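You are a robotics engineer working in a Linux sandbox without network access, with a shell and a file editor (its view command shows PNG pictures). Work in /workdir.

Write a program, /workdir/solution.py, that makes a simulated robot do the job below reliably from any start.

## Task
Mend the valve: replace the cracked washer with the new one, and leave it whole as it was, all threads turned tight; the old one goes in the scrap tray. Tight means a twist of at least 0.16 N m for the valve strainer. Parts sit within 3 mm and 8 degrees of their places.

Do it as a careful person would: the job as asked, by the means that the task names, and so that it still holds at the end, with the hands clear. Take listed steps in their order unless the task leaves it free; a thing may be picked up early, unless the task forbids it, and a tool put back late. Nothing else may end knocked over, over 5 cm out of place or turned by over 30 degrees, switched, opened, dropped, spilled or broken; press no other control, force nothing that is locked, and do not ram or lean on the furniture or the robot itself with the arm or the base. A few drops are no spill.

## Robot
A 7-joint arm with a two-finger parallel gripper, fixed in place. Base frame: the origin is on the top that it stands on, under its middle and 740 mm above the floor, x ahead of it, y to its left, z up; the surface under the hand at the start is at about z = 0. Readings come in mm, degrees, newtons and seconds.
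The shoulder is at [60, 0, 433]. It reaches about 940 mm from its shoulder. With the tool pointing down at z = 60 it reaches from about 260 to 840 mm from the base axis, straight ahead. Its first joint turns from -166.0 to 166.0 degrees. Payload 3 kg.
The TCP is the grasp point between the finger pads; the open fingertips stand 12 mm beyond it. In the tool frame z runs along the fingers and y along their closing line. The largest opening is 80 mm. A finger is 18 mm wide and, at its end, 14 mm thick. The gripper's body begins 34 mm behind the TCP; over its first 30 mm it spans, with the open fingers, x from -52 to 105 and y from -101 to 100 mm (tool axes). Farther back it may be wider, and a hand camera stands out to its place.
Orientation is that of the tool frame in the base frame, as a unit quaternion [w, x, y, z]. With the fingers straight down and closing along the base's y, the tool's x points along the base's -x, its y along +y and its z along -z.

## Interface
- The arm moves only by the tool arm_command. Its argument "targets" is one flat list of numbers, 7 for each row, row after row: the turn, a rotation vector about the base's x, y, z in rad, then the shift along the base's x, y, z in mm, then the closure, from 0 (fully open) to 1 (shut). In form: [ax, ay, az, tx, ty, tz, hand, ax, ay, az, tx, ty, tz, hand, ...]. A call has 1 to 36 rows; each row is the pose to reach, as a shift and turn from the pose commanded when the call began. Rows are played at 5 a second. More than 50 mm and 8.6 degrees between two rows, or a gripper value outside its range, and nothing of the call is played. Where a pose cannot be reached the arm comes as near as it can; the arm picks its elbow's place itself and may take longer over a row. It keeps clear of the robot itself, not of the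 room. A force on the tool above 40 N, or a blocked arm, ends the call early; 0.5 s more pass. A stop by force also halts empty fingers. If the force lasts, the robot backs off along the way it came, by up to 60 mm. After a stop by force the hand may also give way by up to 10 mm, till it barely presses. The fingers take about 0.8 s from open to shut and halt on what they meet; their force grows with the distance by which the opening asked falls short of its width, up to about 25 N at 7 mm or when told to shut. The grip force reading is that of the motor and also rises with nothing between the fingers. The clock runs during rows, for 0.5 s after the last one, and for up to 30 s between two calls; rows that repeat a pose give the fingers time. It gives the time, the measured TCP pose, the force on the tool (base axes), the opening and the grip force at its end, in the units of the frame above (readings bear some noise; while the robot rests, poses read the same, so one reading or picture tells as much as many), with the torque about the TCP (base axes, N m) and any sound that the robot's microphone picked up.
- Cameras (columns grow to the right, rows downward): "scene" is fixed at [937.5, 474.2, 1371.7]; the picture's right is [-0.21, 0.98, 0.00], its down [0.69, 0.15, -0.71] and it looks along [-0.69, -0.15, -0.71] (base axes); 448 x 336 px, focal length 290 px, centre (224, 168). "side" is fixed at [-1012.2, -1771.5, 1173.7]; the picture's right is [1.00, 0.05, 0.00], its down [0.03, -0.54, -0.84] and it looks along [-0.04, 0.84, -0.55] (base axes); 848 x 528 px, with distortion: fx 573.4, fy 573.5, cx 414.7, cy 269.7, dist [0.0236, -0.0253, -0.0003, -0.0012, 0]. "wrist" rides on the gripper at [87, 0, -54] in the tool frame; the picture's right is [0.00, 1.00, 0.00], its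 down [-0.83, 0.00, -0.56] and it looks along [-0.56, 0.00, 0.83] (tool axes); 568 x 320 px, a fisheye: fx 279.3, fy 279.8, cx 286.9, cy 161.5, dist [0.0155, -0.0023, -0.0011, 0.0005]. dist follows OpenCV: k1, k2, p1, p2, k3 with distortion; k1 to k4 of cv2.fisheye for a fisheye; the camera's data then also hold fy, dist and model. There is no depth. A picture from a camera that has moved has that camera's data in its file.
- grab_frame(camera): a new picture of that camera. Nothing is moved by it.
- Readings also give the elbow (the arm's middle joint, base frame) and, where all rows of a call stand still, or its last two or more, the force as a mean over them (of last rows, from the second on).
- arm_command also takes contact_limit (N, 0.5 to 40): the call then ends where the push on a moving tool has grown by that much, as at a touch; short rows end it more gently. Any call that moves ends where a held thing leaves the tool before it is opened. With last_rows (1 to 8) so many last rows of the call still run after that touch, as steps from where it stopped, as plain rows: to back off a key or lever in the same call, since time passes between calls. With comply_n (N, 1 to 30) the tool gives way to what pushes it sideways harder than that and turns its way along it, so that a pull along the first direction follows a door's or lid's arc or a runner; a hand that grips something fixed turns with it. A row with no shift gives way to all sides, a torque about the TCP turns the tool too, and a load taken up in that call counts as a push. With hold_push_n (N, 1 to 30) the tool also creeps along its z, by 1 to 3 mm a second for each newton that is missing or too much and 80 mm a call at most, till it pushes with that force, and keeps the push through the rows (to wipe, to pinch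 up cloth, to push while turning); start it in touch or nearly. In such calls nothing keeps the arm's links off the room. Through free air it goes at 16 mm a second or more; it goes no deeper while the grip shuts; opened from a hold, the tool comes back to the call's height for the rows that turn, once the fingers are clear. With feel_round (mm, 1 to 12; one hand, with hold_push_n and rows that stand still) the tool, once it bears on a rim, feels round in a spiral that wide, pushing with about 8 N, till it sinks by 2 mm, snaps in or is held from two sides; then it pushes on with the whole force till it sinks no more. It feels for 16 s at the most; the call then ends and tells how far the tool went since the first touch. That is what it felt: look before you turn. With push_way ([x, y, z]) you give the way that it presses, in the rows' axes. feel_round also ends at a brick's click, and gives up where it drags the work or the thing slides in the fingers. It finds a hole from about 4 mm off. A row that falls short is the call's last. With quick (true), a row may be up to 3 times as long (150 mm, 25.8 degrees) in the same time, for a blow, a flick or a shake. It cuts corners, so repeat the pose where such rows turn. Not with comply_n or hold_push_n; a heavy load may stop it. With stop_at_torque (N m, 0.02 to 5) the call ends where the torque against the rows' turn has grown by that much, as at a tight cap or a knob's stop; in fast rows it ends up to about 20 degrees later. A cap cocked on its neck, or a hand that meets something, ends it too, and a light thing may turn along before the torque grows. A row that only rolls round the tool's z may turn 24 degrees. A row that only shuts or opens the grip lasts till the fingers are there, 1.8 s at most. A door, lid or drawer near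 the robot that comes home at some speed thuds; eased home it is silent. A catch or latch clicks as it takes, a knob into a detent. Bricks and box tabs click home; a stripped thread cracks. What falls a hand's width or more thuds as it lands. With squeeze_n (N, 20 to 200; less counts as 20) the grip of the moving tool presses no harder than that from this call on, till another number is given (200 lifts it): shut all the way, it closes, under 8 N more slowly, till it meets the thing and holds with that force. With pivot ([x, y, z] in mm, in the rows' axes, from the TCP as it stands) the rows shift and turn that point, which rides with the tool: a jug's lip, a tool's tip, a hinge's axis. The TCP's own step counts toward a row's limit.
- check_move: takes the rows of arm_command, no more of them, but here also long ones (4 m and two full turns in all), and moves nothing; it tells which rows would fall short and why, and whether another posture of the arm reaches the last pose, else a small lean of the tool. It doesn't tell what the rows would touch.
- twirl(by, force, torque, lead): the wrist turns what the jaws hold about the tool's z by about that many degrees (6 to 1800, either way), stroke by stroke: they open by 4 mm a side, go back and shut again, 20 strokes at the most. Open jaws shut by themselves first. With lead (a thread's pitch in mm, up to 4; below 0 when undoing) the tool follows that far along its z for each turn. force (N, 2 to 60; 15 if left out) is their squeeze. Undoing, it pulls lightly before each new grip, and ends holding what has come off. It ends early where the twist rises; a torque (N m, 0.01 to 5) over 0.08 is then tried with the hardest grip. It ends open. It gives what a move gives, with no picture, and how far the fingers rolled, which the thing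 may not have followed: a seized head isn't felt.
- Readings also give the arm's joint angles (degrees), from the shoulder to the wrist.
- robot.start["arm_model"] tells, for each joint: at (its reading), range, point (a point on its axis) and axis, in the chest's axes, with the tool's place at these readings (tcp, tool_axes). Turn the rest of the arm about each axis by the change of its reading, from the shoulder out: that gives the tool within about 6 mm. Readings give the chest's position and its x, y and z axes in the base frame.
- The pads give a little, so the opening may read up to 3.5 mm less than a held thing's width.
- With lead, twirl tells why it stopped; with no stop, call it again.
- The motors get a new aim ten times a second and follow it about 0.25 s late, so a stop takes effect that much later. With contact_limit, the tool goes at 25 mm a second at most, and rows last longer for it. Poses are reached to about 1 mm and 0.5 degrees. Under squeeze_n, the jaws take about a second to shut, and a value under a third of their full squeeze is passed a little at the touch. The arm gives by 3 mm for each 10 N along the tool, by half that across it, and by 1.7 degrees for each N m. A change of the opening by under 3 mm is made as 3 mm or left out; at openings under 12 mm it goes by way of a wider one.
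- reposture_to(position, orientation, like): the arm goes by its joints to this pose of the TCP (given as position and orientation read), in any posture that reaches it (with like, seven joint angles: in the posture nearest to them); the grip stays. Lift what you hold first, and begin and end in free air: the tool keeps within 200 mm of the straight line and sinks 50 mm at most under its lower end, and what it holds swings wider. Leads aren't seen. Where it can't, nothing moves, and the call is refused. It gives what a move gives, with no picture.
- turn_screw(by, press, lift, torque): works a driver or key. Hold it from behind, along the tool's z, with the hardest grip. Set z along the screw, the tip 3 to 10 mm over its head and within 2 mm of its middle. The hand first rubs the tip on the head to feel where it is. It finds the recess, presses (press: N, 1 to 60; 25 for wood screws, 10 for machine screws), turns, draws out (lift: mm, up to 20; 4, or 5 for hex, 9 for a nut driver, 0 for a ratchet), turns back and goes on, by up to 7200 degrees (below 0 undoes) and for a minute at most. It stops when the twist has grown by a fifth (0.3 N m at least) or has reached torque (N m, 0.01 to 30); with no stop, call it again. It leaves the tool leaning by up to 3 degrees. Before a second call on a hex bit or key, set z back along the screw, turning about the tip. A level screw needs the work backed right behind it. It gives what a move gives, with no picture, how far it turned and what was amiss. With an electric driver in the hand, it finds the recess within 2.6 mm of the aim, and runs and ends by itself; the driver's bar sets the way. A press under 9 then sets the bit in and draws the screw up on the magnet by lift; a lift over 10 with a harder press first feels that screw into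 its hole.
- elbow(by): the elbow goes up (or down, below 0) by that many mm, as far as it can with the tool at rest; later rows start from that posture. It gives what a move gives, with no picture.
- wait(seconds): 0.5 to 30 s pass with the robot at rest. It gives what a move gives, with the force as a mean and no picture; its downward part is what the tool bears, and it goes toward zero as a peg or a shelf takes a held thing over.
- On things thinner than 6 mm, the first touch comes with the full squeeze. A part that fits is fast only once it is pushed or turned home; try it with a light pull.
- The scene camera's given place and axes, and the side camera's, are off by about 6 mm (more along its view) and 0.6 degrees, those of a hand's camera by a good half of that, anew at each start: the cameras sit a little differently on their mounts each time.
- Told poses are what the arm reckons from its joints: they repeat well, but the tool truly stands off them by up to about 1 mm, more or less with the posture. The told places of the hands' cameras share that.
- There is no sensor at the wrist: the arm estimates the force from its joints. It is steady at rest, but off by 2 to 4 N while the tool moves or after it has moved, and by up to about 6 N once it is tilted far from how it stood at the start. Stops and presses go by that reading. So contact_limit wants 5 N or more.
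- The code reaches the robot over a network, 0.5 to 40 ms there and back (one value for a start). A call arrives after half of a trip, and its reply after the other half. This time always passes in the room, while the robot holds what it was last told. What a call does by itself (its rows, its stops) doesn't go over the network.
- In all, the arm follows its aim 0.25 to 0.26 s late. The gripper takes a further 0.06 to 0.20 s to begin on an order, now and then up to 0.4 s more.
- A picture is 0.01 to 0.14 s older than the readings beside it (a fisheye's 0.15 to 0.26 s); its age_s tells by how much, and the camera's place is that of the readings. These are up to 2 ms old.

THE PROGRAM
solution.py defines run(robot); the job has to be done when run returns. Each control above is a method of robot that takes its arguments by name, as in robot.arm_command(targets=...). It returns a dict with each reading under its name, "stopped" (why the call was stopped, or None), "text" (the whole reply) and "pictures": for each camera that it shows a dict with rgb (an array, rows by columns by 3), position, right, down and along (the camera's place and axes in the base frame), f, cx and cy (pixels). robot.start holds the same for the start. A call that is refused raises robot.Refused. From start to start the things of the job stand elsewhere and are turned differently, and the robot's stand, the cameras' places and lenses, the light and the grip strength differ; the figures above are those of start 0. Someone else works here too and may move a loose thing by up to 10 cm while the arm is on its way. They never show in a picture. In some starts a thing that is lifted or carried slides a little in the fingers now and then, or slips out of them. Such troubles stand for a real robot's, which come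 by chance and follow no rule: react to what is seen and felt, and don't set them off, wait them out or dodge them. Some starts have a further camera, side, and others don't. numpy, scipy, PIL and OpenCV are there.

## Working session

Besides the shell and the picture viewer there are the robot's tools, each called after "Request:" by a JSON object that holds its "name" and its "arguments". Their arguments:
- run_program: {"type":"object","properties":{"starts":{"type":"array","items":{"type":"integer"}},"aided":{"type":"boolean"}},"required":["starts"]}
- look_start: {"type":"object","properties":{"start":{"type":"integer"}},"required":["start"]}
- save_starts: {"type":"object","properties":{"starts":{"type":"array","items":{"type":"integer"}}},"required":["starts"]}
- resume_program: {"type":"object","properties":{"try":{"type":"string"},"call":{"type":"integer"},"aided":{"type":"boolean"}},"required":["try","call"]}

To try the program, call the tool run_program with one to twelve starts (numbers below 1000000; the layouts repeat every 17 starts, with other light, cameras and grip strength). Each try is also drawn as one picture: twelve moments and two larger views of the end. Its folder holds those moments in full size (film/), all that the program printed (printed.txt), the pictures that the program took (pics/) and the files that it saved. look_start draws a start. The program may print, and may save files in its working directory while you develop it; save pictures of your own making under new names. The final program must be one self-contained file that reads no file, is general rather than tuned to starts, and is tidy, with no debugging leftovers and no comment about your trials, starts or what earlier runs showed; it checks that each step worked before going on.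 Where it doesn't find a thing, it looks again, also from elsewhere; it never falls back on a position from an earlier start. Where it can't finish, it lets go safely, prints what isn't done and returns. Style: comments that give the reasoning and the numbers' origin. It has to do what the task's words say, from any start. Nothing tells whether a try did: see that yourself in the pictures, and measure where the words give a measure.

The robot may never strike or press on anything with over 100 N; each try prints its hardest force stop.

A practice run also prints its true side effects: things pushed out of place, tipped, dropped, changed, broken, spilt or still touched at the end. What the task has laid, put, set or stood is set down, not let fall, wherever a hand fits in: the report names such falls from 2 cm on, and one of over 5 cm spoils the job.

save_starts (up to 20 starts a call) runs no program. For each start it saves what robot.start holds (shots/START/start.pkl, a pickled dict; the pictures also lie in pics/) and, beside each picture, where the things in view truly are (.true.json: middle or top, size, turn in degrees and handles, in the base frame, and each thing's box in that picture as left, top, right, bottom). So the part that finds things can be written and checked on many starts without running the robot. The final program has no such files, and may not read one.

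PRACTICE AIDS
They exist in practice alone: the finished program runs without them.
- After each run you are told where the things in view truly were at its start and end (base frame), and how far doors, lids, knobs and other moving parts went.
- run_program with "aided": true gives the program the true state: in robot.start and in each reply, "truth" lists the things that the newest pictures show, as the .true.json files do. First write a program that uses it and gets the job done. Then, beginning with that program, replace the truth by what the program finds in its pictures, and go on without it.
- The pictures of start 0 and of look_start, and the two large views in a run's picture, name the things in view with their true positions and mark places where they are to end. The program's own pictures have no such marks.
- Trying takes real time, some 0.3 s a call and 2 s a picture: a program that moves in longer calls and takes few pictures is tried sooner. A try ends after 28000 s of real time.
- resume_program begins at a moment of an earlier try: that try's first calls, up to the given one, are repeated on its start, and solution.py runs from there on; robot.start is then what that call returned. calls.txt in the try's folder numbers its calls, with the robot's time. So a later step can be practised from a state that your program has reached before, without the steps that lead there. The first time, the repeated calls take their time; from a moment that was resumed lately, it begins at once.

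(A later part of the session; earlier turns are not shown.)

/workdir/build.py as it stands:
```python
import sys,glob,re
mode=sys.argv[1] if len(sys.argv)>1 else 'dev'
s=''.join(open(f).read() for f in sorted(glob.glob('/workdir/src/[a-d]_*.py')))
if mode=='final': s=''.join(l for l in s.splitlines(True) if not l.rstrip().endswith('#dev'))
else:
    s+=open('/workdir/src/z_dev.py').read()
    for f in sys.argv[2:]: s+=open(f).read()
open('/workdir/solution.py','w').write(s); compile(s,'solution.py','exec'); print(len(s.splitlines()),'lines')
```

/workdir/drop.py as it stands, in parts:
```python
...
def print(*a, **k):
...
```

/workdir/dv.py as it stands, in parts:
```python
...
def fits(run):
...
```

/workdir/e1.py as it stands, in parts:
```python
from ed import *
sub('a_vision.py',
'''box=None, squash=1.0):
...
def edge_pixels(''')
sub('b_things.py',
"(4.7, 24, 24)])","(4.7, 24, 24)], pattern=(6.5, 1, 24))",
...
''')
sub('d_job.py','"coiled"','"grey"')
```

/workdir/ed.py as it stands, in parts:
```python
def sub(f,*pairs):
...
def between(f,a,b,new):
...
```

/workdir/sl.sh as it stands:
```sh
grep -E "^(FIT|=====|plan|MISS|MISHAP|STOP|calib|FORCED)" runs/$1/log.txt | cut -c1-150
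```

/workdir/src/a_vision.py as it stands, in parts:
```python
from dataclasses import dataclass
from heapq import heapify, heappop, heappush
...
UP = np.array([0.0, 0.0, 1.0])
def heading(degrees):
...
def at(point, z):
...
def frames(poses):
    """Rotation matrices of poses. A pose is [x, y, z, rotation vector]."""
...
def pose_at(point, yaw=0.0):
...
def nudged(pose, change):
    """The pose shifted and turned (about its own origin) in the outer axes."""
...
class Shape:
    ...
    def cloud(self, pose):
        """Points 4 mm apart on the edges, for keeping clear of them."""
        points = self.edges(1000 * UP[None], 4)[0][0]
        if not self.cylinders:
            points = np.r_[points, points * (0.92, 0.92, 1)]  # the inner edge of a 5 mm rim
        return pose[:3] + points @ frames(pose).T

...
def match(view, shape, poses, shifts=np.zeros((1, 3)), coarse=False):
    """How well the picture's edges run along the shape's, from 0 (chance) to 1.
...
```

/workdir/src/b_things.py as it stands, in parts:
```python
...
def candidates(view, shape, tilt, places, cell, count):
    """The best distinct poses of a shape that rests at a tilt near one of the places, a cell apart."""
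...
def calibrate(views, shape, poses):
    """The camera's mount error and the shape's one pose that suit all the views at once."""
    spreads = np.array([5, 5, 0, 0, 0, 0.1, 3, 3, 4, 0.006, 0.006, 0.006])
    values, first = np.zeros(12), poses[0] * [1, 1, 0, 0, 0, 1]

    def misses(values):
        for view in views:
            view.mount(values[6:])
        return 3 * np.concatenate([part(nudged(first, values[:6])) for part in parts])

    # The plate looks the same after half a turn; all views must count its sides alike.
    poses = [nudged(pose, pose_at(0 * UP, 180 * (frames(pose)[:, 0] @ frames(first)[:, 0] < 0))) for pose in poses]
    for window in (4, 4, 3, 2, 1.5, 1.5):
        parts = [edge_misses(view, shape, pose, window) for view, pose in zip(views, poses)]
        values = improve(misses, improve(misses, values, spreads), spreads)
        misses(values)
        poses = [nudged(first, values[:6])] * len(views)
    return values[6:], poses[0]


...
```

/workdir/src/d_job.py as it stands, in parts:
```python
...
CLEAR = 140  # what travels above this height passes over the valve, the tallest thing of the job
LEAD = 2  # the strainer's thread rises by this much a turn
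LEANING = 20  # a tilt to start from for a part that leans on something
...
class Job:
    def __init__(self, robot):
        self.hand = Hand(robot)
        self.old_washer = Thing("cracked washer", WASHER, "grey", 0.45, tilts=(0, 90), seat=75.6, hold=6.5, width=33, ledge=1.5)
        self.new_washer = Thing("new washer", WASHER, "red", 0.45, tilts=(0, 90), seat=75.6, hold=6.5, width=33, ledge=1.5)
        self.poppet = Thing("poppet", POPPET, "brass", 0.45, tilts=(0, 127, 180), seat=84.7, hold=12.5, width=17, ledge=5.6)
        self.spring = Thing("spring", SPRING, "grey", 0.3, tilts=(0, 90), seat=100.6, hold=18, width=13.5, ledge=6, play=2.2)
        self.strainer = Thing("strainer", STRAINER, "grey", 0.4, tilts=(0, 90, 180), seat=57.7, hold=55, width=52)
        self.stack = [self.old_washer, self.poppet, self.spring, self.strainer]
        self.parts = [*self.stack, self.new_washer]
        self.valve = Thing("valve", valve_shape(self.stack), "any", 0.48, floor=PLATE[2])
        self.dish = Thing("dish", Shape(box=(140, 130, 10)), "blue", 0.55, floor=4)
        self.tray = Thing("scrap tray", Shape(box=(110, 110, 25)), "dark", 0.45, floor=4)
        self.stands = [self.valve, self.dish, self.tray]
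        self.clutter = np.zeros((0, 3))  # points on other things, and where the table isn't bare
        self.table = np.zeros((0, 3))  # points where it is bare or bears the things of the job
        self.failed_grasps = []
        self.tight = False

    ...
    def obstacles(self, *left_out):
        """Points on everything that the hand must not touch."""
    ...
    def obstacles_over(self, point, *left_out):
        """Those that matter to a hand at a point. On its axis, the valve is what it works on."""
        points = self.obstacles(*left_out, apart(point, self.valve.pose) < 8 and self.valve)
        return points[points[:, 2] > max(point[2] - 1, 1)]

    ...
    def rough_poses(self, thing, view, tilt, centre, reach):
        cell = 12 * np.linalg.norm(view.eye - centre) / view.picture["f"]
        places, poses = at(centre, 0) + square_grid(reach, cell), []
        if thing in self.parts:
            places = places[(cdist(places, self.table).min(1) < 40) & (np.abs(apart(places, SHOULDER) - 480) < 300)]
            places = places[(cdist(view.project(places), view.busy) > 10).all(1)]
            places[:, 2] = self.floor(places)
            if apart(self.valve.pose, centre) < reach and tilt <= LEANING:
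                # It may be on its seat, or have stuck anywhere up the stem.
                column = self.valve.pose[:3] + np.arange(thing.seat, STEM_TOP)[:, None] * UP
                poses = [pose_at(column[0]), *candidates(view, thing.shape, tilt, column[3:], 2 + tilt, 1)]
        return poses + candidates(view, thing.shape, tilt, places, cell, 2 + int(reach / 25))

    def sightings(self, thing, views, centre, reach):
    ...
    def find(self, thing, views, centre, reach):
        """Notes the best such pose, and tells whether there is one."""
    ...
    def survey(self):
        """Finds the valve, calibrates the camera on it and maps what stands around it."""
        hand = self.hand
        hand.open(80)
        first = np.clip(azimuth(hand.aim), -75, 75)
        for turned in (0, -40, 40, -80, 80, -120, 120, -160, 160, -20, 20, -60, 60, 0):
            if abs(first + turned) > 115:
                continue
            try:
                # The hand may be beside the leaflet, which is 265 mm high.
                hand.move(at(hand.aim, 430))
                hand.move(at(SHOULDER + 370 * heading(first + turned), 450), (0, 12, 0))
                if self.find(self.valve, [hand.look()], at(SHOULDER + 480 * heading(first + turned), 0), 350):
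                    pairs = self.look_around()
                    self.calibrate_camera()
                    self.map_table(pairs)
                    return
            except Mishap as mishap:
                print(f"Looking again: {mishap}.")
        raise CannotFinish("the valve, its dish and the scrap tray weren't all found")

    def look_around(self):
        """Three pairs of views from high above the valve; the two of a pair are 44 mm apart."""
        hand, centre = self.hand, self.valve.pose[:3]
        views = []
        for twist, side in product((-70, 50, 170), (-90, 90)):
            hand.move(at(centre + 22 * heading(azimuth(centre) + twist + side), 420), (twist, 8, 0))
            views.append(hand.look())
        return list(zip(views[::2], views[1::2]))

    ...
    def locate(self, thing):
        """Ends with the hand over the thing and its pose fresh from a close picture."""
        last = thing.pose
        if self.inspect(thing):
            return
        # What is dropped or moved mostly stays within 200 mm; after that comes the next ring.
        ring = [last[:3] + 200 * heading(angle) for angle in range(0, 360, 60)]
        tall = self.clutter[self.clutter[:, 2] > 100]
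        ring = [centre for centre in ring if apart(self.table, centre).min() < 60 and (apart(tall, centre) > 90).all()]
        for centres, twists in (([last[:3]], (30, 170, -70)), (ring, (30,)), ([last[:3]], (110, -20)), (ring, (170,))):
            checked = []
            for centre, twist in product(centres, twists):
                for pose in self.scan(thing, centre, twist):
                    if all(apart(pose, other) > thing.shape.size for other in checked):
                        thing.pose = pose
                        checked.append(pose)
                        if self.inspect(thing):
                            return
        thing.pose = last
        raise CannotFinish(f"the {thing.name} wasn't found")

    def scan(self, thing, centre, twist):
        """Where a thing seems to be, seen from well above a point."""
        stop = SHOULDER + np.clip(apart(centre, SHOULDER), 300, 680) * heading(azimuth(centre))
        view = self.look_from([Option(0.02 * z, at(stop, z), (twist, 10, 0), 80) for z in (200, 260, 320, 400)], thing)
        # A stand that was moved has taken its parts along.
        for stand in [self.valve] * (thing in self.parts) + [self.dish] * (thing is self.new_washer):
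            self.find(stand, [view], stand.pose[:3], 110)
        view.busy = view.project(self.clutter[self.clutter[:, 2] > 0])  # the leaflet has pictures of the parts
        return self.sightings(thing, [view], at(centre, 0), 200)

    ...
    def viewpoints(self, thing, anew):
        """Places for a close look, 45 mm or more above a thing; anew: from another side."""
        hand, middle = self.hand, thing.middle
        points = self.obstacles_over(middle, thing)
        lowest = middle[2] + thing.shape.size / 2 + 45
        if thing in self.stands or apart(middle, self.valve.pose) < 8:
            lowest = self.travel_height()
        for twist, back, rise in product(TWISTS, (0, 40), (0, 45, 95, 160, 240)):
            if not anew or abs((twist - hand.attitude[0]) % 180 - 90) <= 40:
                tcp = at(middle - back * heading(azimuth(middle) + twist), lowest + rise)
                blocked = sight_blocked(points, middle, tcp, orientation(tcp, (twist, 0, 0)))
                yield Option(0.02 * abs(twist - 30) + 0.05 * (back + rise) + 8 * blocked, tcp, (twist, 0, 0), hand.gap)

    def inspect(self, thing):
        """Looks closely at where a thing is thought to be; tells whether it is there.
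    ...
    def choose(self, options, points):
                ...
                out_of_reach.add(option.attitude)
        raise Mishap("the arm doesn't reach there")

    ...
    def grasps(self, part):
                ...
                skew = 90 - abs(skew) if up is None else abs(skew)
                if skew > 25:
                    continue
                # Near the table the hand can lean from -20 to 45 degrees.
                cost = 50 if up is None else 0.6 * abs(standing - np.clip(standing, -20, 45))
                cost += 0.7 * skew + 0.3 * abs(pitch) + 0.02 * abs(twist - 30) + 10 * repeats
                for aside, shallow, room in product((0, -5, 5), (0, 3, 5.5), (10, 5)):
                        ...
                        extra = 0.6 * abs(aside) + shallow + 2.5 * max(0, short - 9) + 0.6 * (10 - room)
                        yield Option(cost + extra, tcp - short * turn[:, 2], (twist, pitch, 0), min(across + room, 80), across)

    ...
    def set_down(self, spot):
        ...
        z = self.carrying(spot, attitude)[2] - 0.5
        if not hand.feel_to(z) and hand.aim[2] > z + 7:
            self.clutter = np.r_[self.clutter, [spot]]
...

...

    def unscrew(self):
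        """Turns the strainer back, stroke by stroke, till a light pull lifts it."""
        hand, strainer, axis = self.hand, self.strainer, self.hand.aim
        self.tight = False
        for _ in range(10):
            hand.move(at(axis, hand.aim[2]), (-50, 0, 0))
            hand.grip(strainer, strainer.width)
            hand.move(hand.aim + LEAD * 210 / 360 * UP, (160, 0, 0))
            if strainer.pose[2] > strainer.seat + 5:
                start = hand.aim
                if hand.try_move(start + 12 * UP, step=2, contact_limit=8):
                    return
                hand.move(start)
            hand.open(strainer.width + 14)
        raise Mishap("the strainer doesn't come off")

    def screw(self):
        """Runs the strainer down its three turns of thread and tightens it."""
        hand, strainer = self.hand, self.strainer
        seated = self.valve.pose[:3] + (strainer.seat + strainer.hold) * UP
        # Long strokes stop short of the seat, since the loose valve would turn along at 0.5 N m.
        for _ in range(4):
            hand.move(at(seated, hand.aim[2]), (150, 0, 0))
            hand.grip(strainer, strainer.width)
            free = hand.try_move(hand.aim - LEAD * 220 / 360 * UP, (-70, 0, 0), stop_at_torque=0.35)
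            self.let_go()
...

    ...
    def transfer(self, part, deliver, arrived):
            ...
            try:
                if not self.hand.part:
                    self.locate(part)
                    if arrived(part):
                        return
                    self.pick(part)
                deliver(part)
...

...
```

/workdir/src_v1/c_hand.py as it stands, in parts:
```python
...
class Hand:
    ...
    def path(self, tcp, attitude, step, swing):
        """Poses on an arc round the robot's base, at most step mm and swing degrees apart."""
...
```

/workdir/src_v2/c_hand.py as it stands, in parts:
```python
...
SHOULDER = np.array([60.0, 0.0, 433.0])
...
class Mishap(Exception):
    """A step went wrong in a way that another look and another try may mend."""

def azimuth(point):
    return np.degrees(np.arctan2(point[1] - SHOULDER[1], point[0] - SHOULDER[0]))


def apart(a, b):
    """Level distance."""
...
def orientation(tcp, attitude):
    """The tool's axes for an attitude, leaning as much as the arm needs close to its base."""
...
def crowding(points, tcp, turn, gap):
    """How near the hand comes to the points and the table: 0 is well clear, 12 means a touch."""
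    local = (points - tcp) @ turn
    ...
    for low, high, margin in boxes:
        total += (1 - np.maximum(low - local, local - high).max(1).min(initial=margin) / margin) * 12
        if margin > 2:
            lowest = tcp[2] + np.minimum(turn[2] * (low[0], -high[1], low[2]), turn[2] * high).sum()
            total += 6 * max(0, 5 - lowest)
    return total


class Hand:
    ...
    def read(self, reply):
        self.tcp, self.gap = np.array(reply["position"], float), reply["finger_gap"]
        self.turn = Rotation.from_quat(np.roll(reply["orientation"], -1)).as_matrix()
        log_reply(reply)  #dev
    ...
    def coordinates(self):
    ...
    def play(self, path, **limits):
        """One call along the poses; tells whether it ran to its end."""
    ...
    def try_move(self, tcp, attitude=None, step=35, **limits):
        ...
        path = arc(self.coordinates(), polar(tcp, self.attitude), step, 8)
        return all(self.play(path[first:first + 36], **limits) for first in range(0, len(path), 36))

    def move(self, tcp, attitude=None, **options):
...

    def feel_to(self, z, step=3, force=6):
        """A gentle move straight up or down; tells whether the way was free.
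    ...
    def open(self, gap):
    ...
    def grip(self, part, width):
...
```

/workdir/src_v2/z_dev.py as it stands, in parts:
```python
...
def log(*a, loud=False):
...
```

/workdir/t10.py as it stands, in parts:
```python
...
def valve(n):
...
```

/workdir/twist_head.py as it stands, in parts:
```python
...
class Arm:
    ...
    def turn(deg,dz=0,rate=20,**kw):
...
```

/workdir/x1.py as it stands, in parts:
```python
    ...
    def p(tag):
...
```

```bash
cd /workdir && cat > e2.py <<'E'
from ed import *
sub('a_vision.py',
'''        if not self.cylinders:
            points = np.r_[points, points * (0.92, 0.92, 1)]  # the inner edge of a 5 mm rim
''','''        if not self.cylinders:  # a dish or a tray: the inner edge of its 5 mm rim
            points = np.r_[points, points * (0.92, 0.92, 1)]
        elif self.box:  # a plate: its whole top
            shares = np.linspace(-0.5, 0.5, 12)
            points = np.r_[points, np.array(list(product(shares, shares, [1]))) * self.box]
''')
sub('c_hand.py',
'''def azimuth(''','''class OutOfReach(Mishap):
    pass


def azimuth(''',
'''0 is well clear, 12 means a touch."""''','''0 is well clear, 12 a near miss, over 100 a touch."""''',
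'''        total += (1 - np.maximum(low - local, local - high).max(1).min(initial=margin) / margin) * 12
''','''        clearance = np.maximum(low - local, local - high).max(1).min(initial=margin)
        total += 12 * (1 - clearance / margin) + 100 * (clearance < 0)
''',
"total += 6 * max(0, 5 - lowest)","total += 6 * max(0, 5 - lowest) + 100 * (lowest < 0)")
sub('d_job.py',
'SPRING, "grey", 0.3,','SPRING, "grey", 0.36,','STRAINER, "grey", 0.4,','STRAINER, "grey", 0.34,',
'''                for pose in self.scan(thing, centre, twist):
                    if all(apart(pose, other) > thing.shape.size for other in checked):
                        thing.pose = pose
                        checked.append(pose)
                        if self.inspect(thing):
                            return
        thing.pose = last
''','''                try:
                    for pose in self.scan(thing, centre, twist):
                        if all(apart(pose, other) > thing.shape.size for other in checked):
                            thing.pose = pose
                            checked.append(pose)
                            if self.inspect(thing):
                                return
                except OutOfReach:
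                    pass
                thing.pose = last
''',
'''            self.find(stand, [view], stand.pose[:3], 110)
''','''            known = stand.pose
            if self.find(stand, [view], known[:3], 110) and apart(stand.pose, known) < 10:
                stand.pose = known  # from this far, less is the picture's error
''',
"if thing in self.stands or apart(middle, self.valve.pose) < 8:","if thing in (*self.stands, self.strainer) or apart(middle, self.valve.pose) < 8:",
'''raise Mishap("the arm doesn't reach there")''','''raise OutOfReach("the arm doesn't reach there")''',
'''                if skew > 25:
                    continue
''','''                if skew > 45:
                    continue
                slanted = (across + 18 * np.sin(np.radians(skew))) / np.cos(np.radians(skew))
                span = min(slanted, max(across, 2 * np.abs((cloud - contact) @ turn[:, 1]).max()))
''',
"cost += 0.7 * skew + 0.3","cost += 0.04 * skew ** 2 + 0.3",
"min(across + room, 80), across)","min(span + room, 80), across)",
"hand.aim[2] > z + 7:","hand.aim[2] > z + 10:",
'''        points = self.obstacles(*left_out, apart(point, self.valve.pose) < 8 and self.valve)
''','''        if apart(point, self.valve.pose) < 8:
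            left_out += (self.valve,)
        points = self.obstacles(*left_out)
''')
between('d_job.py','    def unscrew(','    def screw(','''    def unscrew(self):
        """Turns the strainer back, stroke by stroke, till a light pull lifts it."""
        hand, strainer, axis = self.hand, self.strainer, self.hand.aim
        binds, self.tight = not strainer.placed, False
        for _ in range(12):
            hand.move(at(axis, hand.aim[2]), (-50, 0, 0))
            hand.grip(strainer, strainer.width)
            # One that fell onto the neck is wedged and would drag the valve round; a pull frees it.
            if binds and self.lifts_off():
                return
            binds = not hand.try_move(hand.aim + LEAD * 210 / 360 * UP, (160, 0, 0), stop_at_torque=0.35)
            if strainer.pose[2] > strainer.seat + 5 and self.lifts_off():
                return
            hand.open(strainer.width + 14)
        raise Mishap("the strainer doesn't come off")

    def lifts_off(self):
        """A pull that is too light to lift the valve; tells whether the strainer came along."""
        start = self.hand.aim
        free = self.hand.try_move(start + 12 * UP, step=2, contact_limit=8)
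        if not free:
            self.hand.move(start)
        return free

''')
sub('c_hand.py',
'''        return all(self.play(path[first:first + 36], **limits) for first in range(0, len(path), 36))
''','''        if all(self.play(path[first:first + 36], **limits) for first in range(0, len(path), 36)):
            return True
        if attitude is not None:  # the turn was cut short
            self.attitude = (self.coordinates()[3], *attitude[1:])
        return False
''')
E
python e2.py; grep -h "stopped in row.*torque" runs/018_start9/log.txt runs/012_start1/log.txt | head -3 | cut -c1-330
```

```text
   t 190.8 p [415.4, 160.4, 118.8] F [0.5, -0.4, -0.7] Tz 0.05 gap 50.5 j [ 141  -35 -132  148  -75   26   98] ['stopped in row 3: the torque grew by the amount asked; the commanded pose is now the measured one']
   t 192.9 p [415.7, 159.6, 118.5] F [0.3, -1.0, 0.0] Tz -0.03 gap 50.6 j [ 140  -36 -131  147  -76   27   90] ['stopped in row 3: the torque grew by the amount asked; the commanded pose is now the measured one']
   t 194.9 p [415.3, 159.7, 118.0] F [1.9, -2.8, 0.3] Tz 0.01 gap 51.2 j [ 139  -37 -130  147  -77   29   83] ['stopped in row 3: the torque grew by the amount asked; the commanded pose is now the measured one']
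```

```bash
cd /workdir && python build.py dev drop.py
```

```text
1367 lines
```

Request:
{"name": "run_program", "arguments": {"starts": [10,11,12,13], "aided": true}}

```text
start 10: the program ran to its end; ended at 775 s after 478 calls; force stops 0; side effects: none; picture: runs/019_start10/film.png
truly, at the start (base frame, mm): foot valve middle [239.0, 495.0, 63.0], turned -81.0 degrees; new washer middle [180.0, 660.0, 9.0], turned -180.0 degrees; valve strainer middle [239.0, 495.0, 95.0], turned -81.0 degrees; scrap tray inside top [212.0, 322.0, 4.0], turned -93.0 degrees; foot valve leaflet middle [420.0, 477.0, 133.0], turned -90.0 degrees; scrap tray middle [212.0, 322.0, 13.0], turned -93.0 degrees; valve parts dish middle [180.0, 660.0, 5.0], turned -90.0 degrees
truly, at the end (base frame, mm): foot valve middle [239.0, 495.0, 63.0], turned -83.0 degrees; new washer middle [239.0, 495.0, 80.0], turned 173.0 degrees; valve strainer middle [239.0, 495.0, 95.0], turned -157.0 degrees; cracked washer middle [212.0, 322.0, 9.0], turned -86.0 degrees; scrap tray inside top [212.0, 322.0, 4.0], turned -93.0 degrees; foot valve leaflet middle [420.0, 477.0, 133.0], turned -90.0 degrees; scrap tray middle [212.0, 322.0, 13.0], turned -93.0 degrees; valve parts dish middle [178.0, 665.0, 5.0], turned -90.0 degrees
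truly, parts that move: pink sewing box inner wall turns from 90 (shut) to 0 (open) degrees: 0 at the start, 0 to 0 on the way, 0 at the end; pink sewing box front wall turns from 90 (shut) to 0 (open) degrees: -0 at the start, -0 to -0 on the way, -0 at the end; pink sewing box left front ear turns from 90 (shut) to 0 (open) degrees: -0 at the start, -0 to -0 on the way, -0 at the end; pink sewing box left side turns from 90 (shut) to 0 (open) degrees: 0 at the start, 0 to 0 on the way, 0 at the end; pink sewing box back wall turns from 90 (shut) to 0 (open) degrees: -0 at the start, -0 to -0 on the way, -0 at the end; pink sewing box left back ear turns from 90 (shut) to 0 (open) degrees: 0 at the start, 0 to 0 on the way, 0 at the end; pink sewing box lid turns from 90 (shut) to 0 (open) degrees: 0 at the start, 0 to 0 on the way, 0 at the end
Looking again: the views of the valve don't agree.
The valve is mended.

start 11: the program ran to its end; ended at 12 s after 14 calls; force stops 0; side effects: none; picture: runs/019_start11/film.png
truly, at the start (base frame, mm): foot valve middle [188.0, 439.0, 63.0], turned -73.0 degrees; new washer middle [209.0, 608.0, 9.0], turned 172.0 degrees; valve strainer middle [188.0, 439.0, 95.0], turned -73.0 degrees; scrap tray inside top [237.0, 271.0, 4.0], turned -102.0 degrees; scrap tray middle [237.0, 271.0, 13.0], turned -102.0 degrees
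truly, at the end (base frame, mm): foot valve middle [188.0, 439.0, 63.0], turned -73.0 degrees; new washer middle [209.0, 608.0, 9.0], turned 172.0 degrees; valve strainer middle [188.0, 439.0, 95.0], turned -73.0 degrees; scrap tray inside top [237.0, 271.0, 4.0], turned -102.0 degrees
Looking again: the arm was stopped on its way.
Looking again: the arm was stopped on its way.
Looking again: the arm was stopped on its way.
Looking again: the arm was stopped on its way.
Looking again: the arm was stopped on its way.
Looking again: the arm was stopped on its way.
Looking again: the arm was stopped on its way.
Looking again: the arm was stopped on its way.
Looking again: the arm was stopped on its way.
Looking again: the arm was stopped on its way.
Stopped: the valve, its dish and the scrap tray weren't all found. Not done: take off the strainer, take off the spring, take off the poppet, scrap the cracked washer, fit the new washer, refit the poppet, refit the spring, screw the strainer tight.

start 12: the program ran to its end; ended at 674 s after 393 calls; force stops 0; side effects: none; picture: runs/019_start12/film.png
truly, at the start (base frame, mm): foot valve middle [207.0, 479.0, 63.0], turned -68.0 degrees; new washer middle [174.0, 659.0, 9.0], turned -178.0 degrees; valve strainer middle [207.0, 479.0, 95.0], turned -68.0 degrees; scrap tray inside top [221.0, 282.0, 4.0], turned -93.0 degrees; blue banana plug middle [500.0, 167.0, 45.0], turned -90.0 degrees; red banana plug middle [500.0, 126.0, 45.0], turned -90.0 degrees; yellow banana plug middle [500.0, 208.0, 45.0], turned -90.0 degrees; black banana plug middle [500.0, 85.0, 45.0], turned -90.0 degrees; red banana plug middle [500.0, 44.0, 45.0], turned -90.0 degrees; red test lead middle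 [391.0, 85.0, 18.0]; yellow test lead middle [397.0, 106.0, 13.0]; blue test lead middle [397.0, 65.0, 14.0]; homework circuit board middle [560.0, 65.0, 62.0], turned -90.0 degrees; yellow banana plug middle [500.0, 3.0, 45.0], turned -90.0 degrees; black test lead middle [394.0, 4.0, 18.0]; blue banana plug middle [500.0, -38.0, 45.0], turned -90.0 degrees
truly, at the end (base frame, mm): foot valve middle [207.0, 479.0, 63.0], turned -69.0 degrees; new washer middle [207.0, 479.0, 80.0], turned 37.0 degrees; valve strainer middle [207.0, 479.0, 95.0], turned -167.0 degrees; cracked washer middle [220.0, 284.0, 9.0], turned -80.0 degrees; scrap tray inside top [221.0, 282.0, 4.0], turned -93.0 degrees; foot valve leaflet middle [415.0, 546.0, 133.0], turned -93.0 degrees; valve parts dish middle [174.0, 659.0, 5.0], turned -88.0 degrees; scrap tray middle [221.0, 282.0, 13.0], turned -93.0 degrees
truly, parts that move: pink sewing box left lid wing turns from 90 (shut) to 0 (open) degrees: 0 at the start, 0 to 0 on the way, 0 at the end; pink sewing box lid turns from 90 (shut) to 0 (open) degrees: 0 at the start, 0 to 0 on the way, 0 at the end; pink sewing box right lid wing turns from 90 (shut) to 0 (open) degrees: 0 at the start, 0 to 0 on the way, 0 at the end; pink sewing box lid flap turns from 90 (shut) to 0 (open) degrees: 0 at the start, 0 to 0 on the way, 0 at the end
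The valve is mended.

start 13: the program ran to its end; ended at 674 s after 429 calls; force stops 0; side effects: none; picture: runs/019_start13/film.png
truly, at the start (base frame, mm): foot valve middle [466.0, 275.0, 63.0], turned -20.0 degrees; new washer middle [291.0, 178.0, 9.0], turned -104.0 degrees; valve strainer middle [466.0, 275.0, 95.0], turned -20.0 degrees; scrap tray inside top [627.0, 275.0, 4.0], turned -23.0 degrees; foot valve leaflet middle [458.0, 479.0, 133.0], turned -5.0 degrees; valve parts dish middle [291.0, 178.0, 5.0], turned -14.0 degrees; scrap tray middle [627.0, 275.0, 13.0], turned -23.0 degrees; yellow fish t-shirt middle [72.0, 426.0, 32.0], its own corners (two of the hem, then the upper outer ends) [[81.0, 408.0, 21.0], [87.0, 429.0, 1.0], [12.0, 445.0, 1.0], [177.0, 450.0, 8.0]], the middle of its top edge [76.0, 488.0, 1.0], 19% lying open
truly, at the end (base frame, mm): foot valve middle [465.0, 276.0, 63.0], turned -20.0 degrees; new washer middle [465.0, 276.0, 80.0], turned -71.0 degrees; valve strainer middle [465.0, 276.0, 95.0], turned 40.0 degrees; cracked washer middle [627.0, 275.0, 9.0], turned -28.0 degrees; scrap tray inside top [627.0, 275.0, 4.0], turned -23.0 degrees; foot valve leaflet middle [458.0, 479.0, 133.0], turned -5.0 degrees; scrap tray middle [627.0, 275.0, 13.0], turned -23.0 degrees; valve parts dish middle [291.0, 178.0, 5.0], turned -14.0 degrees
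The valve is mended.
```

```bash
cd /workdir; head -12 runs/019_start11/log.txt | grep -v TRUTH | sed -E 's/ +/ /g' | cut -c1-330; echo; sh sl.sh 019_start10 | sed -E 's/ +/ /g' | head -16 | cut -c1-130; cat > sm.sh <<'E'
# sm.sh RUN... : events only
for r in "$@"; do for d in runs/$r*; do echo "## $d"; grep -E "^(MISS|MISHAP|STOP|FORCED|plan [0-9]{2,})" $d/log.txt | sed -E 's/ +/ /g; s/ row.*valve off/ off/; s/(\.[0-9])[0-9]/\1/g' | grep -v "isn't in the fingers" | cut -c1-90; done; done
E
sh sm.sh 019_start10 019_start12 019_start13
```

```text
 t 0.0 p [-94.4, 322.9, 296.3] F [0.0, 0.0, 0.0] Tz 0.0 gap 79.9 j [ 51 -49 71 158 56 59 75] 
open 80
 t 1.0 p [-94.6, 322.9, 296.3] F [0.0, 0.1, 0.1] Tz 0.01 gap 79.9 j [ 51 -49 71 158 56 59 75] 
move [-94.4 322.9 430. ] [-115.56 0. 0. ] 
 t 2.3 p [-94.6, 322.1, 430.9] F [-1.6, 1.3, -1.8] Tz 0.04 gap 79.9 j [ 50 -62 53 148 45 83 76] 
move [155.76 357.39 450. ] [ 0 12 0] 
 t 4.0 p [-47.6, 343.4, 434.0] F [0.4, 3.1, -0.8] Tz 0.07 gap 79.9 j [ 31 -72 56 145 54 95 44] ["out of reach, approached as far as the arm can: row 3 (row 3: the arm would meet the robot's body; short by 26.0 mm and 8.0 degrees)"]
move [-47.6 343.4 430. ] [-92.34 12. 0. ] 
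 t 4.7 p [-47.7, 343.4, 434.1] F [0.3, 2.9, -0.9] Tz 0.06 gap 79.9 j [ 31 -73 56 145 54 95 44] ["out of reach, approached as far as the arm can: row 1 (row 1: the arm would meet the robot's body; short by 2.0 mm and 5.0 degrees)"]
move [-47.7 343.4 430. ] [-92.34 12. 0. ] 
 t 5.5 p [-47.7, 343.4, 434.1] F [0.4, 2.9, -0.9] Tz 0.06 gap 79.9 j [ 31 -73 56 145 54 95 44] ["out of reach, approached as far as the arm can: row 1 (row 1: the arm would meet the robot's body; short by 2.0 mm and 5.0 degrees)"]
move [-47.7 343.4 430. ] [-92.34 12. 0. ] 

FIT 0 valve 0.61 [246.57 492.9 0.85] tilt 0.0 ['grey'] mid [246.6 492.9 66.3] OK
FIT 7 valve 0.74 [236.31 500.22 1.62] tilt 0.0 ['grey'] mid [236.3 500.2 67.1] OK
FIT 8 valve 0.75 [236.84 499.84 3.46] tilt 0.0 ['grey'] mid [236.8 499.8 68.9] OK
FIT 9 valve 0.54 [245.21 496.37 3.53] tilt 0.0 ['grey'] mid [245.2 496.4 69. ] OK
FIT 10 valve 0.83 [237.63 491.34 3.93] tilt 0.0 ['grey'] mid [237.6 491.3 69.4] OK
FIT 11 valve 0.72 [244.86 494.57 3.69] tilt 0.0 ['grey'] mid [244.9 494.6 69.1] OK
calibrated [ 1.22 4.39 17.79] [ 1.35 1.18 -0.15] [240.02 495.34 0. 0. 0. 1.36] [0.28 0.15 0.16 0.2 0.09]
FIT 12 valve 0.68 [242.67 492.04 0.68] tilt 0.0 ['grey'] mid [242.7 492. 66.1] OK
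FIT 19 valve 0.72 [236.27 500.69 1.63] tilt 0.0 ['grey'] mid [236.3 500.7 67.1] OK
FIT 20 valve 0.75 [236.82 500.01 3.88] tilt 0.0 ['grey'] mid [236.8 500. 69.3] OK
FIT 21 valve 0.65 [244.67 496.39 3.37] tilt 0.0 ['grey'] mid [244.7 496.4 68.8] OK
FIT 22 valve 0.82 [237.77 491.45 3.84] tilt 0.0 ['grey'] mid [237.8 491.4 69.3] OK
FIT 23 valve 0.72 [244.7 494.81 3.87] tilt 0.0 ['grey'] mid [244.7 494.8 69.3] OK
calibrated [ 1.88 -1.03 4.66] [-0.17 0.95 -0.9 ] [239.87 495.93 0. 0. 0. 1.75] [0.72 0.75 0.65 0.83 0.71]
FIT 13 dish 0.95 [177.64 660.93 -1.76] tilt 0.0 ['blue'] mid [177.6 660.9 3.2] OK
FIT 15 dish 0.95 [177.03 659.67 -2.04] tilt 0.0 ['blue'] mid [177. 659.7 3. ] OK
## runs/019_start10
FORCED DROP strainer [ 59.6 481.2 171.4] off 181.1
FORCED DROP spring [209.4 480.7 158.4 ] off 34.1
FORCED DROP new washer [180.7 660.3 68.4] off 175.4
FORCED DROP spring [ 61.8 393.5 160. ] off 205.5
plan 33.9 33.9 [ 44.7 583.5 25.2] [10 30 0] 62.8 8
plan 11.6 11.6 [ 52.5 468.2 60.1] [150. -45. 0.] 62.3 2
FORCED DROP strainer [ 52.2 473.9 200.9] off 189.1
plan 20.1 20.1 [139.6 669. 29.8 ] [-20 -27 0] 62.8 0
## runs/019_start12
FORCED DROP strainer [207.2 478.9 141.5] off 0.1
FORCED DROP poppet [-62.6 523.9 134.9] off 273.8
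FORCED DROP new washer [201.3 538.7 161.4] off 60.0
FORCED DROP poppet [-31.9 525.9 164.9] off 243.9
## runs/019_start13
FORCED DROP spring [513.1 242.1 158.6] off 58.3
plan 24.1 13.1 [505.0 250.3 43.2] [110 -20 0] 23.5 0
FORCED DROP poppet [285.5 305.7 75.6] off 182.6
FORCED DROP new washer [405.7 245.3 161.1] off 66.8
FORCED DROP poppet [374.2 302.2 164.7] off 95.3
```

```bash
cd /workdir && python - <<'E'
import pickle,glob,numpy as np
for s in sorted(int(p.split('/')[1]) for p in glob.glob('shots/*/start.pkl')):
    d=pickle.load(open(f'shots/{s}/start.pkl','rb')); print(s,np.round(d['position']),np.round(d['joint angles']).astype(int), d['chest position'], np.round(d['arm_model']['joints'][1]['point']) if 'joints' in d['arm_model'] else '')
from dv import *
print([(k,round(np.degrees(po[5]))) for k,n,cy,b,po,sc in fits('019_start10') if k<12])
E
```

```text
0 [ 19. 517. 299.] [100   6  -5 133   1  42  94] [-0.0, -0.1, 432.7] 
1 [468. 128. 368.] [ 15 -16   2 146   1  50  17] [0.2, -0.0, 433.1] 
2 [463. 306. 380.] [ 35  -4   2 131   0  53  37] [0.0, 0.1, 433.3] 
3 [278. 416. 277.] [ 62   1   0 143   0  36  62] [0.1, 0.1, 432.9] 
4 [439. 346. 326.] [ 42   2   0 132   0  45  42] [0.0, 0.1, 433.0] 
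5 [550. -71. 381.] [ 24  -6 -32 133  -4  53  -5] [0.0, 0.2, 432.8] 
6 [ 436. -201.  336.] [ 14 -17 -43 148 -16  46 -16] [0.1, -0.0, 433.0] 
7 [ -13. -433.  356.] [-98 -13  -1 145   0  48 -99] [0.0, -0.1, 433.0] 
8 [508. 233. 337.] [ 27   0   1 134   0  47  28] [0.0, -0.0, 433.1] 
9 [260. 403. 344.] [ 60 -10   4 144   1  46  63] [-0.0, -0.0, 433.1] 
10 [210. 465. 366.] [ 68  -5   4 135   0  50  72] [0.1, 0.1, 433.0] 
11 [-94. 323. 296.] [ 51 -49  71 158  56  59  75] [0.1, -0.0, 432.8] 
12 [409. 163. 366.] [ 23 -24   2 153   1  50  25] [-0.0, -0.0, 432.9] 
13 [350. 285. 352.] [ 42 -18   3 151   1  47  44] [0.1, 0.0, 433.0] 
14 [479. -79. 310.] [ 14 -11 -25 150  -7  40  -6] [-0.1, -0.1, 433.0] 
15 [504. 221. 357.] [ 24  -3   2 134   0  49  26] [0.1, 0.1, 433.0] 
16 [528.  74. 364.] [  6  -8   2 138   0  50   9] [-0.2, 0.1, 433.0] 
[(0, 99), (7, 100), (8, 100), (9, 23), (10, 99), (11, 99)]
```

```bash
cd /workdir && cat > e3.py <<'E'
from ed import *
sub('b_things.py',
'''    values, first = np.zeros(12), poses[0] * [1, 1, 0, 0, 0, 1]
''','''    # One view may mistake the plate's sides for each other; all get the turn that suits them best.
    turned = np.array([[np.r_[pose[:3], other[3:]] for other in poses] for pose in poses])
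    poses = turned[:, np.argmax(sum(match(view, shape, tried, coarse=True) for view, tried in zip(views, turned)))]
    values, first = np.zeros(12), poses[0] * [1, 1, 0, 0, 0, 1]
''',
'''    # The plate looks the same after half a turn; all views must count its sides alike.
    poses = [nudged(pose, pose_at(0 * UP, 180 * (frames(pose)[:, 0] @ frames(first)[:, 0] < 0))) for pose in poses]
''','')
sub('c_hand.py',
'''        self.turn = Rotation.from_quat(''','''        self.swivel = abs(reply["joint angles"][2])  # about how far the elbow has swung aside
        self.turn = Rotation.from_quat(''',
'''    def feel_to(''','''    def move_high(self, tcp, attitude):
        """Rises and goes to a pose high above the table, with the elbow back over the arm's plane.

        With the elbow swung aside, the arm soon meets its joints' limits or the robot's body.
        """
        self.try_move(at(self.aim, tcp[2]))
        if self.swivel > 30:
            quaternion = np.roll(Rotation.from_matrix(orientation(tcp, attitude)).as_quat(), 1)
            posture = [float(angle) for angle in (azimuth(tcp), 0, 0, 130, 0, 60, -attitude[0])]
            log("reposture", tcp)  #dev
            with suppress(self.robot.Refused):
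                self.read(self.robot.reposture_to(position=tcp.tolist(), orientation=quaternion.tolist(), like=posture))
                self.aim, self.aimed_turn = self.tcp, self.turn
        self.move(tcp, attitude)

    def feel_to(''')
sub('a_vision.py','from dataclasses','from contextlib import suppress\nfrom dataclasses')
sub('d_job.py',
'''                # The hand may be beside the leaflet, which is 265 mm high.
                hand.move(at(hand.aim, 430))
                hand.move(at(SHOULDER + 370 * heading(first + turned), 450), (0, 12, 0))
''','''                hand.move_high(at(SHOULDER + 370 * heading(first + turned), HIGH + 30), (0, 12, 0))
''',
"twist + side), 420)","twist + side), HIGH)",
"LEAD = 2 ","HIGH = 420  # from here the hand may swing about: the leaflet, 265 mm high, is the tallest thing around\nLEAD = 2 ",
'''                try:
                    for pose in self.scan(''','''                with suppress(OutOfReach):
                    for pose in self.scan(''',
'''                except OutOfReach:
                    pass
''','',
'''        return poses + candidates(view, thing.shape, tilt, places, cell, 2 + int(reach / 25))
''','''        poses += candidates(view, thing.shape, tilt, places, cell, 2 + int(reach / 25))
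        if thing in self.stands and thing.pose is not None:  # most likely it hasn't turned
            poses += [np.r_[pose[:3], thing.pose[3:]] for pose in poses[:1]]
        return poses
''',
'''                if not self.hand.part:
                    self.locate(part)
''','''                if not self.hand.part:
                    if self.hand.swivel > 75:
                        self.hand.move_high(at(SHOULDER + 550 * heading(azimuth(self.valve.pose)), HIGH), (30, 0, 0))
                    self.locate(part)
''')
E
python e3.py; python build.py dev drop.py
```

```text
1387 lines
```

Request:
{"name": "run_program", "arguments": {"starts": [11,14,15,16,6], "aided": true}}

```text
start 11: the program ran to its end; ended at 29 s after 36 calls; force stops 0; side effects: none; picture: runs/020_start11/film.png
truly, at the start (base frame, mm): foot valve middle [188.0, 439.0, 63.0], turned -73.0 degrees; new washer middle [209.0, 608.0, 9.0], turned 172.0 degrees; valve strainer middle [188.0, 439.0, 95.0], turned -73.0 degrees; scrap tray inside top [237.0, 271.0, 4.0], turned -102.0 degrees; scrap tray middle [237.0, 271.0, 13.0], turned -102.0 degrees
truly, at the end (base frame, mm): foot valve middle [188.0, 439.0, 63.0], turned -73.0 degrees; new washer middle [209.0, 608.0, 9.0], turned 172.0 degrees; valve strainer middle [188.0, 439.0, 95.0], turned -73.0 degrees; scrap tray inside top [237.0, 271.0, 4.0], turned -102.0 degrees
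Looking again: the arm was stopped on its way.
Looking again: the arm was stopped on its way.
Looking again: the arm was stopped on its way.
Looking again: the arm was stopped on its way.
Looking again: the arm was stopped on its way.
Looking again: the arm was stopped on its way.
Looking again: the arm was stopped on its way.
Looking again: the arm was stopped on its way.
Looking again: the arm was stopped on its way.
Looking again: the arm was stopped on its way.
Stopped: the valve, its dish and the scrap tray weren't all found. Not done: take off the strainer, take off the spring, take off the poppet, scrap the cracked washer, fit the new washer, refit the poppet, refit the spring, screw the strainer tight.

start 14: the program ran to its end; ended at 845 s after 552 calls; force stops 0; side effects: none; picture: runs/020_start14/film.png
truly, at the start (base frame, mm): foot valve middle [453.0, 168.0, 63.0], turned -36.0 degrees; new washer middle [290.0, 230.0, 9.0], turned -90.0 degrees; valve strainer middle [453.0, 168.0, 95.0], turned -36.0 degrees; scrap tray inside top [618.0, 218.0, 4.0], turned 18.0 degrees; scrap tray middle [618.0, 218.0, 13.0], turned 18.0 degrees
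truly, at the end (base frame, mm): foot valve middle [453.0, 168.0, 63.0], turned -36.0 degrees; new washer middle [454.0, 168.0, 81.0], turned -112.0 degrees; valve poppet middle [453.0, 169.0, 93.0], turned -35.0 degrees; valve spring middle [394.0, 309.0, 6.0], turned -114.0 degrees; valve strainer middle [574.0, 18.0, 37.0], turned -8.0 degrees; cracked washer middle [619.0, 218.0, 9.0], turned -38.0 degrees; scrap tray inside top [618.0, 217.0, 4.0], turned 18.0 degrees; scrap tray middle [618.0, 217.0, 13.0], turned 18.0 degrees
310.4 MISS new washer
533.1 MISS spring
544.8 MISS spring
556.6 MISS spring
568.5 MISS spring
580.2 MISS spring
592.2 MISS spring
Stopped: the spring wasn't found. Not done: refit the spring, screw the strainer tight.

start 15: the program ran to its end; ended at 528 s after 187 calls; force stops 0; side effects: none; picture: runs/020_start15/film.png
truly, at the start (base frame, mm): foot valve middle [423.0, 252.0, 63.0], turned 19.0 degrees; new washer middle [252.0, 213.0, 9.0], turned -94.0 degrees; valve strainer middle [423.0, 252.0, 95.0], turned 19.0 degrees; scrap tray inside top [598.0, 210.0, 4.0], turned 4.0 degrees; scrap tray middle [598.0, 210.0, 13.0], turned 4.0 degrees; foot valve leaflet middle [373.0, 485.0, 133.0], turned -9.0 degrees; valve parts dish middle [252.0, 213.0, 5.0], turned -4.0 degrees
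truly, at the end (base frame, mm): foot valve middle [423.0, 252.0, 63.0], turned 19.0 degrees; new washer middle [252.0, 213.0, 9.0], turned -94.0 degrees; valve strainer middle [436.0, 232.0, 124.0], turned -172.0 degrees; scrap tray inside top [598.0, 210.0, 4.0], turned 4.0 degrees; scrap tray middle [598.0, 210.0, 13.0], turned 4.0 degrees; valve parts dish middle [252.0, 213.0, 5.0], turned -4.0 degrees
Stopped: the strainer wasn't found. Not done: take off the strainer, take off the spring, take off the poppet, scrap the cracked washer, fit the new washer, refit the poppet, refit the spring, screw the strainer tight.

start 16: the program ran to its end; ended at 720 s after 490 calls; force stops 0; side effects: none; picture: runs/020_start16/film.png
truly, at the start (base frame, mm): foot valve middle [478.0, 289.0, 63.0], turned 12.0 degrees; new washer middle [299.0, 258.0, 9.0], turned -57.0 degrees; valve strainer middle [478.0, 289.0, 95.0], turned 12.0 degrees; scrap tray inside top [632.0, 242.0, 4.0], turned 19.0 degrees; scrap tray middle [632.0, 242.0, 13.0], turned 19.0 degrees
truly, at the end (base frame, mm): foot valve middle [478.0, 290.0, 63.0], turned 11.0 degrees; new washer middle [478.0, 291.0, 80.0], turned -71.0 degrees; valve strainer middle [478.0, 290.0, 95.0], turned 114.0 degrees; cracked washer middle [633.0, 243.0, 9.0], turned 11.0 degrees; scrap tray inside top [632.0, 242.0, 4.0], turned 19.0 degrees; foot valve leaflet middle [417.0, 470.0, 133.0], turned -2.0 degrees; scrap tray middle [632.0, 242.0, 13.0], turned 19.0 degrees; valve parts dish middle [299.0, 258.0, 5.0], turned 33.0 degrees; yellow banana plug middle [741.0, 550.0, 45.0], turned 0.0 degrees
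305.8 MISS new washer
312.8 MISS new washer
319.6 MISS new washer
352.7 MISS new washer
359.4 MISS new washer
366.1 MISS new washer
The valve is mended.

start 6: the program ran to its end; ended at 445 s after 171 calls; force stops 0; side effects: none; picture: runs/020_start6/film.png
truly, at the start (base frame, mm): foot valve middle [499.0, -180.0, 63.0], turned -86.0 degrees; new washer middle [371.0, -41.0, 9.0], turned -149.0 degrees; valve strainer middle [499.0, -180.0, 95.0], turned -86.0 degrees; scrap tray inside top [596.0, -296.0, 4.0], turned -48.0 degrees; foot valve leaflet middle [656.0, -22.0, 133.0], turned -41.0 degrees; valve parts dish middle [371.0, -41.0, 5.0], turned -59.0 degrees; scrap tray middle [596.0, -296.0, 13.0], turned -48.0 degrees
truly, at the end (base frame, mm): foot valve middle [498.0, -180.0, 63.0], turned -86.0 degrees; new washer middle [371.0, -41.0, 9.0], turned -149.0 degrees; valve poppet middle [498.0, -180.0, 93.0], turned -86.0 degrees; valve spring middle [498.0, -180.0, 113.0], turned -86.0 degrees; valve strainer middle [205.0, -144.0, 37.0], turned 154.0 degrees; cracked washer middle [498.0, -180.0, 80.0], turned -86.0 degrees; scrap tray inside top [596.0, -296.0, 4.0], turned -48.0 degrees; scrap tray middle [596.0, -296.0, 13.0], turned -48.0 degrees
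Stopped: the strainer wasn't found. Not done: take off the strainer, take off the spring, take off the poppet, scrap the cracked washer, fit the new washer, refit the poppet, refit the spring, screw the strainer tight.
```

```bash
cd /workdir; head -14 runs/020_start11/log.txt | grep -v TRUTH | sed -E 's/ +/ /g' | cut -c1-230; sh sm.sh 020_start14 020_start15 020_start16 020_start6 | uniq -c
```

```text
 t 0.0 p [-94.4, 322.9, 296.3] F [0.0, 0.0, 0.0] Tz 0.0 gap 79.9 j [ 51 -49 71 158 56 59 75] 
open 80
 t 1.0 p [-94.6, 322.9, 296.3] F [0.0, -0.1, 0.0] Tz 0.0 gap 79.9 j [ 51 -49 71 158 56 59 75] 
move [-94.4 322.9 450. ] [-115.56 0. 0. ] 
 t 2.5 p [-94.2, 322.0, 450.7] F [-1.4, 1.9, -2.0] Tz -0.02 gap 79.9 j [ 50 -62 51 146 44 85 76] 
reposture [155.76 357.39 450. ]
move [155.76 357.39 450. ] [ 0 12 0] 
 t 4.2 p [-47.8, 343.9, 450.3] F [-0.8, 1.4, -0.7] Tz 0.05 gap 79.9 j [ 31 -72 54 144 53 96 45] ["out of reach, approached as far as the arm can: row 3 (row 3: the arm would meet the robot's body; short by 26.0 mm and 8.0 degrees)
move [-47.8 343.9 450. ] [-92.46 12. 0. ] 
 t 5.0 p [-48.0, 343.8, 450.2] F [-0.7, 1.2, -0.5] Tz 0.04 gap 79.9 j [ 31 -72 54 144 53 96 45] ["out of reach, approached as far as the arm can: row 1 (row 1: the arm would meet the robot's body; short by 0.0 mm and 5.0 degrees)"
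reposture [363.09 212.22 450. ]
move [363.09 212.22 450. ] [ 0 12 0] 
 t 5.7 p [-48.0, 343.8, 450.3] F [-0.8, 1.1, -0.7] Tz 0.04 gap 79.9 j [ 31 -72 54 144 53 96 45] ["out of reach, approached as far as the arm can: row 1 (row 1: the arm would meet the robot's body; short by 33.0 mm and 2.0 degrees)
move [-48. 343.8 450. ] [-92.49 12. 0. ] 
      1 ## runs/020_start14
      1 FORCED DROP spring [409.1 18.2 74.7] off 156.4
      1 FORCED DROP poppet [448.9 -27.2 164.9] off 195.5
      1 FORCED DROP cracked washer [453.8 168. 141.9] off 0.1
      1 MISS new washer
      1 FORCED DROP poppet [448.6 -38.3 101.0] off 206.5
      1 plan 25.0 25.0 [392.5 -5.1 14.8] [ 60 -10 0] 24.5 0
      1 FORCED DROP spring [392.5 -5.1 18.8] off 183.8
      1 plan 24.6 24.6 [392.9 -2.8 14.8] [ 60 -10 0] 23.5 0
      1 plan 20.4 20.4 [377.1 35.2 23.1] [-60. 50. 0.] 24.0 0
      1 plan 18.0 18.0 [377.3 35. 23.5] [-60. 50. 0.] 24.0 0
      1 plan 25.9 25.9 [375.4 40.3 15.8] [130 -20 0] 24.6 0
      6 MISS spring
      1 STOPPED the spring wasn't found
      1 ## runs/020_start15
      1 FORCED DROP strainer [430.3 224.8 200.5] off 28.6
      1 STOPPED the strainer wasn't found
      1 ## runs/020_start16
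      1 FORCED DROP strainer [487.7 191.9 201.4] off 98.0
      1 FORCED DROP poppet [373.3 94.4 45.8] off 221.8
      1 FORCED DROP cracked washer [477.9 289.7 107.2] off 0.2
      3 MISS new washer
      1 FORCED DROP new washer [477.9 289.2 141.5] off 0.6
      3 MISS new washer
      1 plan 26.1 25.2 [620.4 114.1 14.7] [ 10 -10 0] 24.9 0
      1 plan 19.0 19.0 [611.3 110.6 23.5] [-40. 50. 0.] 24.1 0
      1 FORCED DROP spring [611.3 110.6 51.5] off 223.6
      1 plan 52.2 52.2 [545.6 111.2 13.5 ] [90 0 0] 35.0 1
      2 plan 54.0 54.0 [621.3 100.5 13.6] [30. 0. 0.] 37.0 0
      1 plan 25.4 25.4 [626.3 93.8 15.7 ] [120 -20 0] 23.8 0
      1 ## runs/020_start6
      1 FORCED DROP strainer [ 318.3 -254.7 139.6] off 195.2
      1 STOPPED the strainer wasn't found
```

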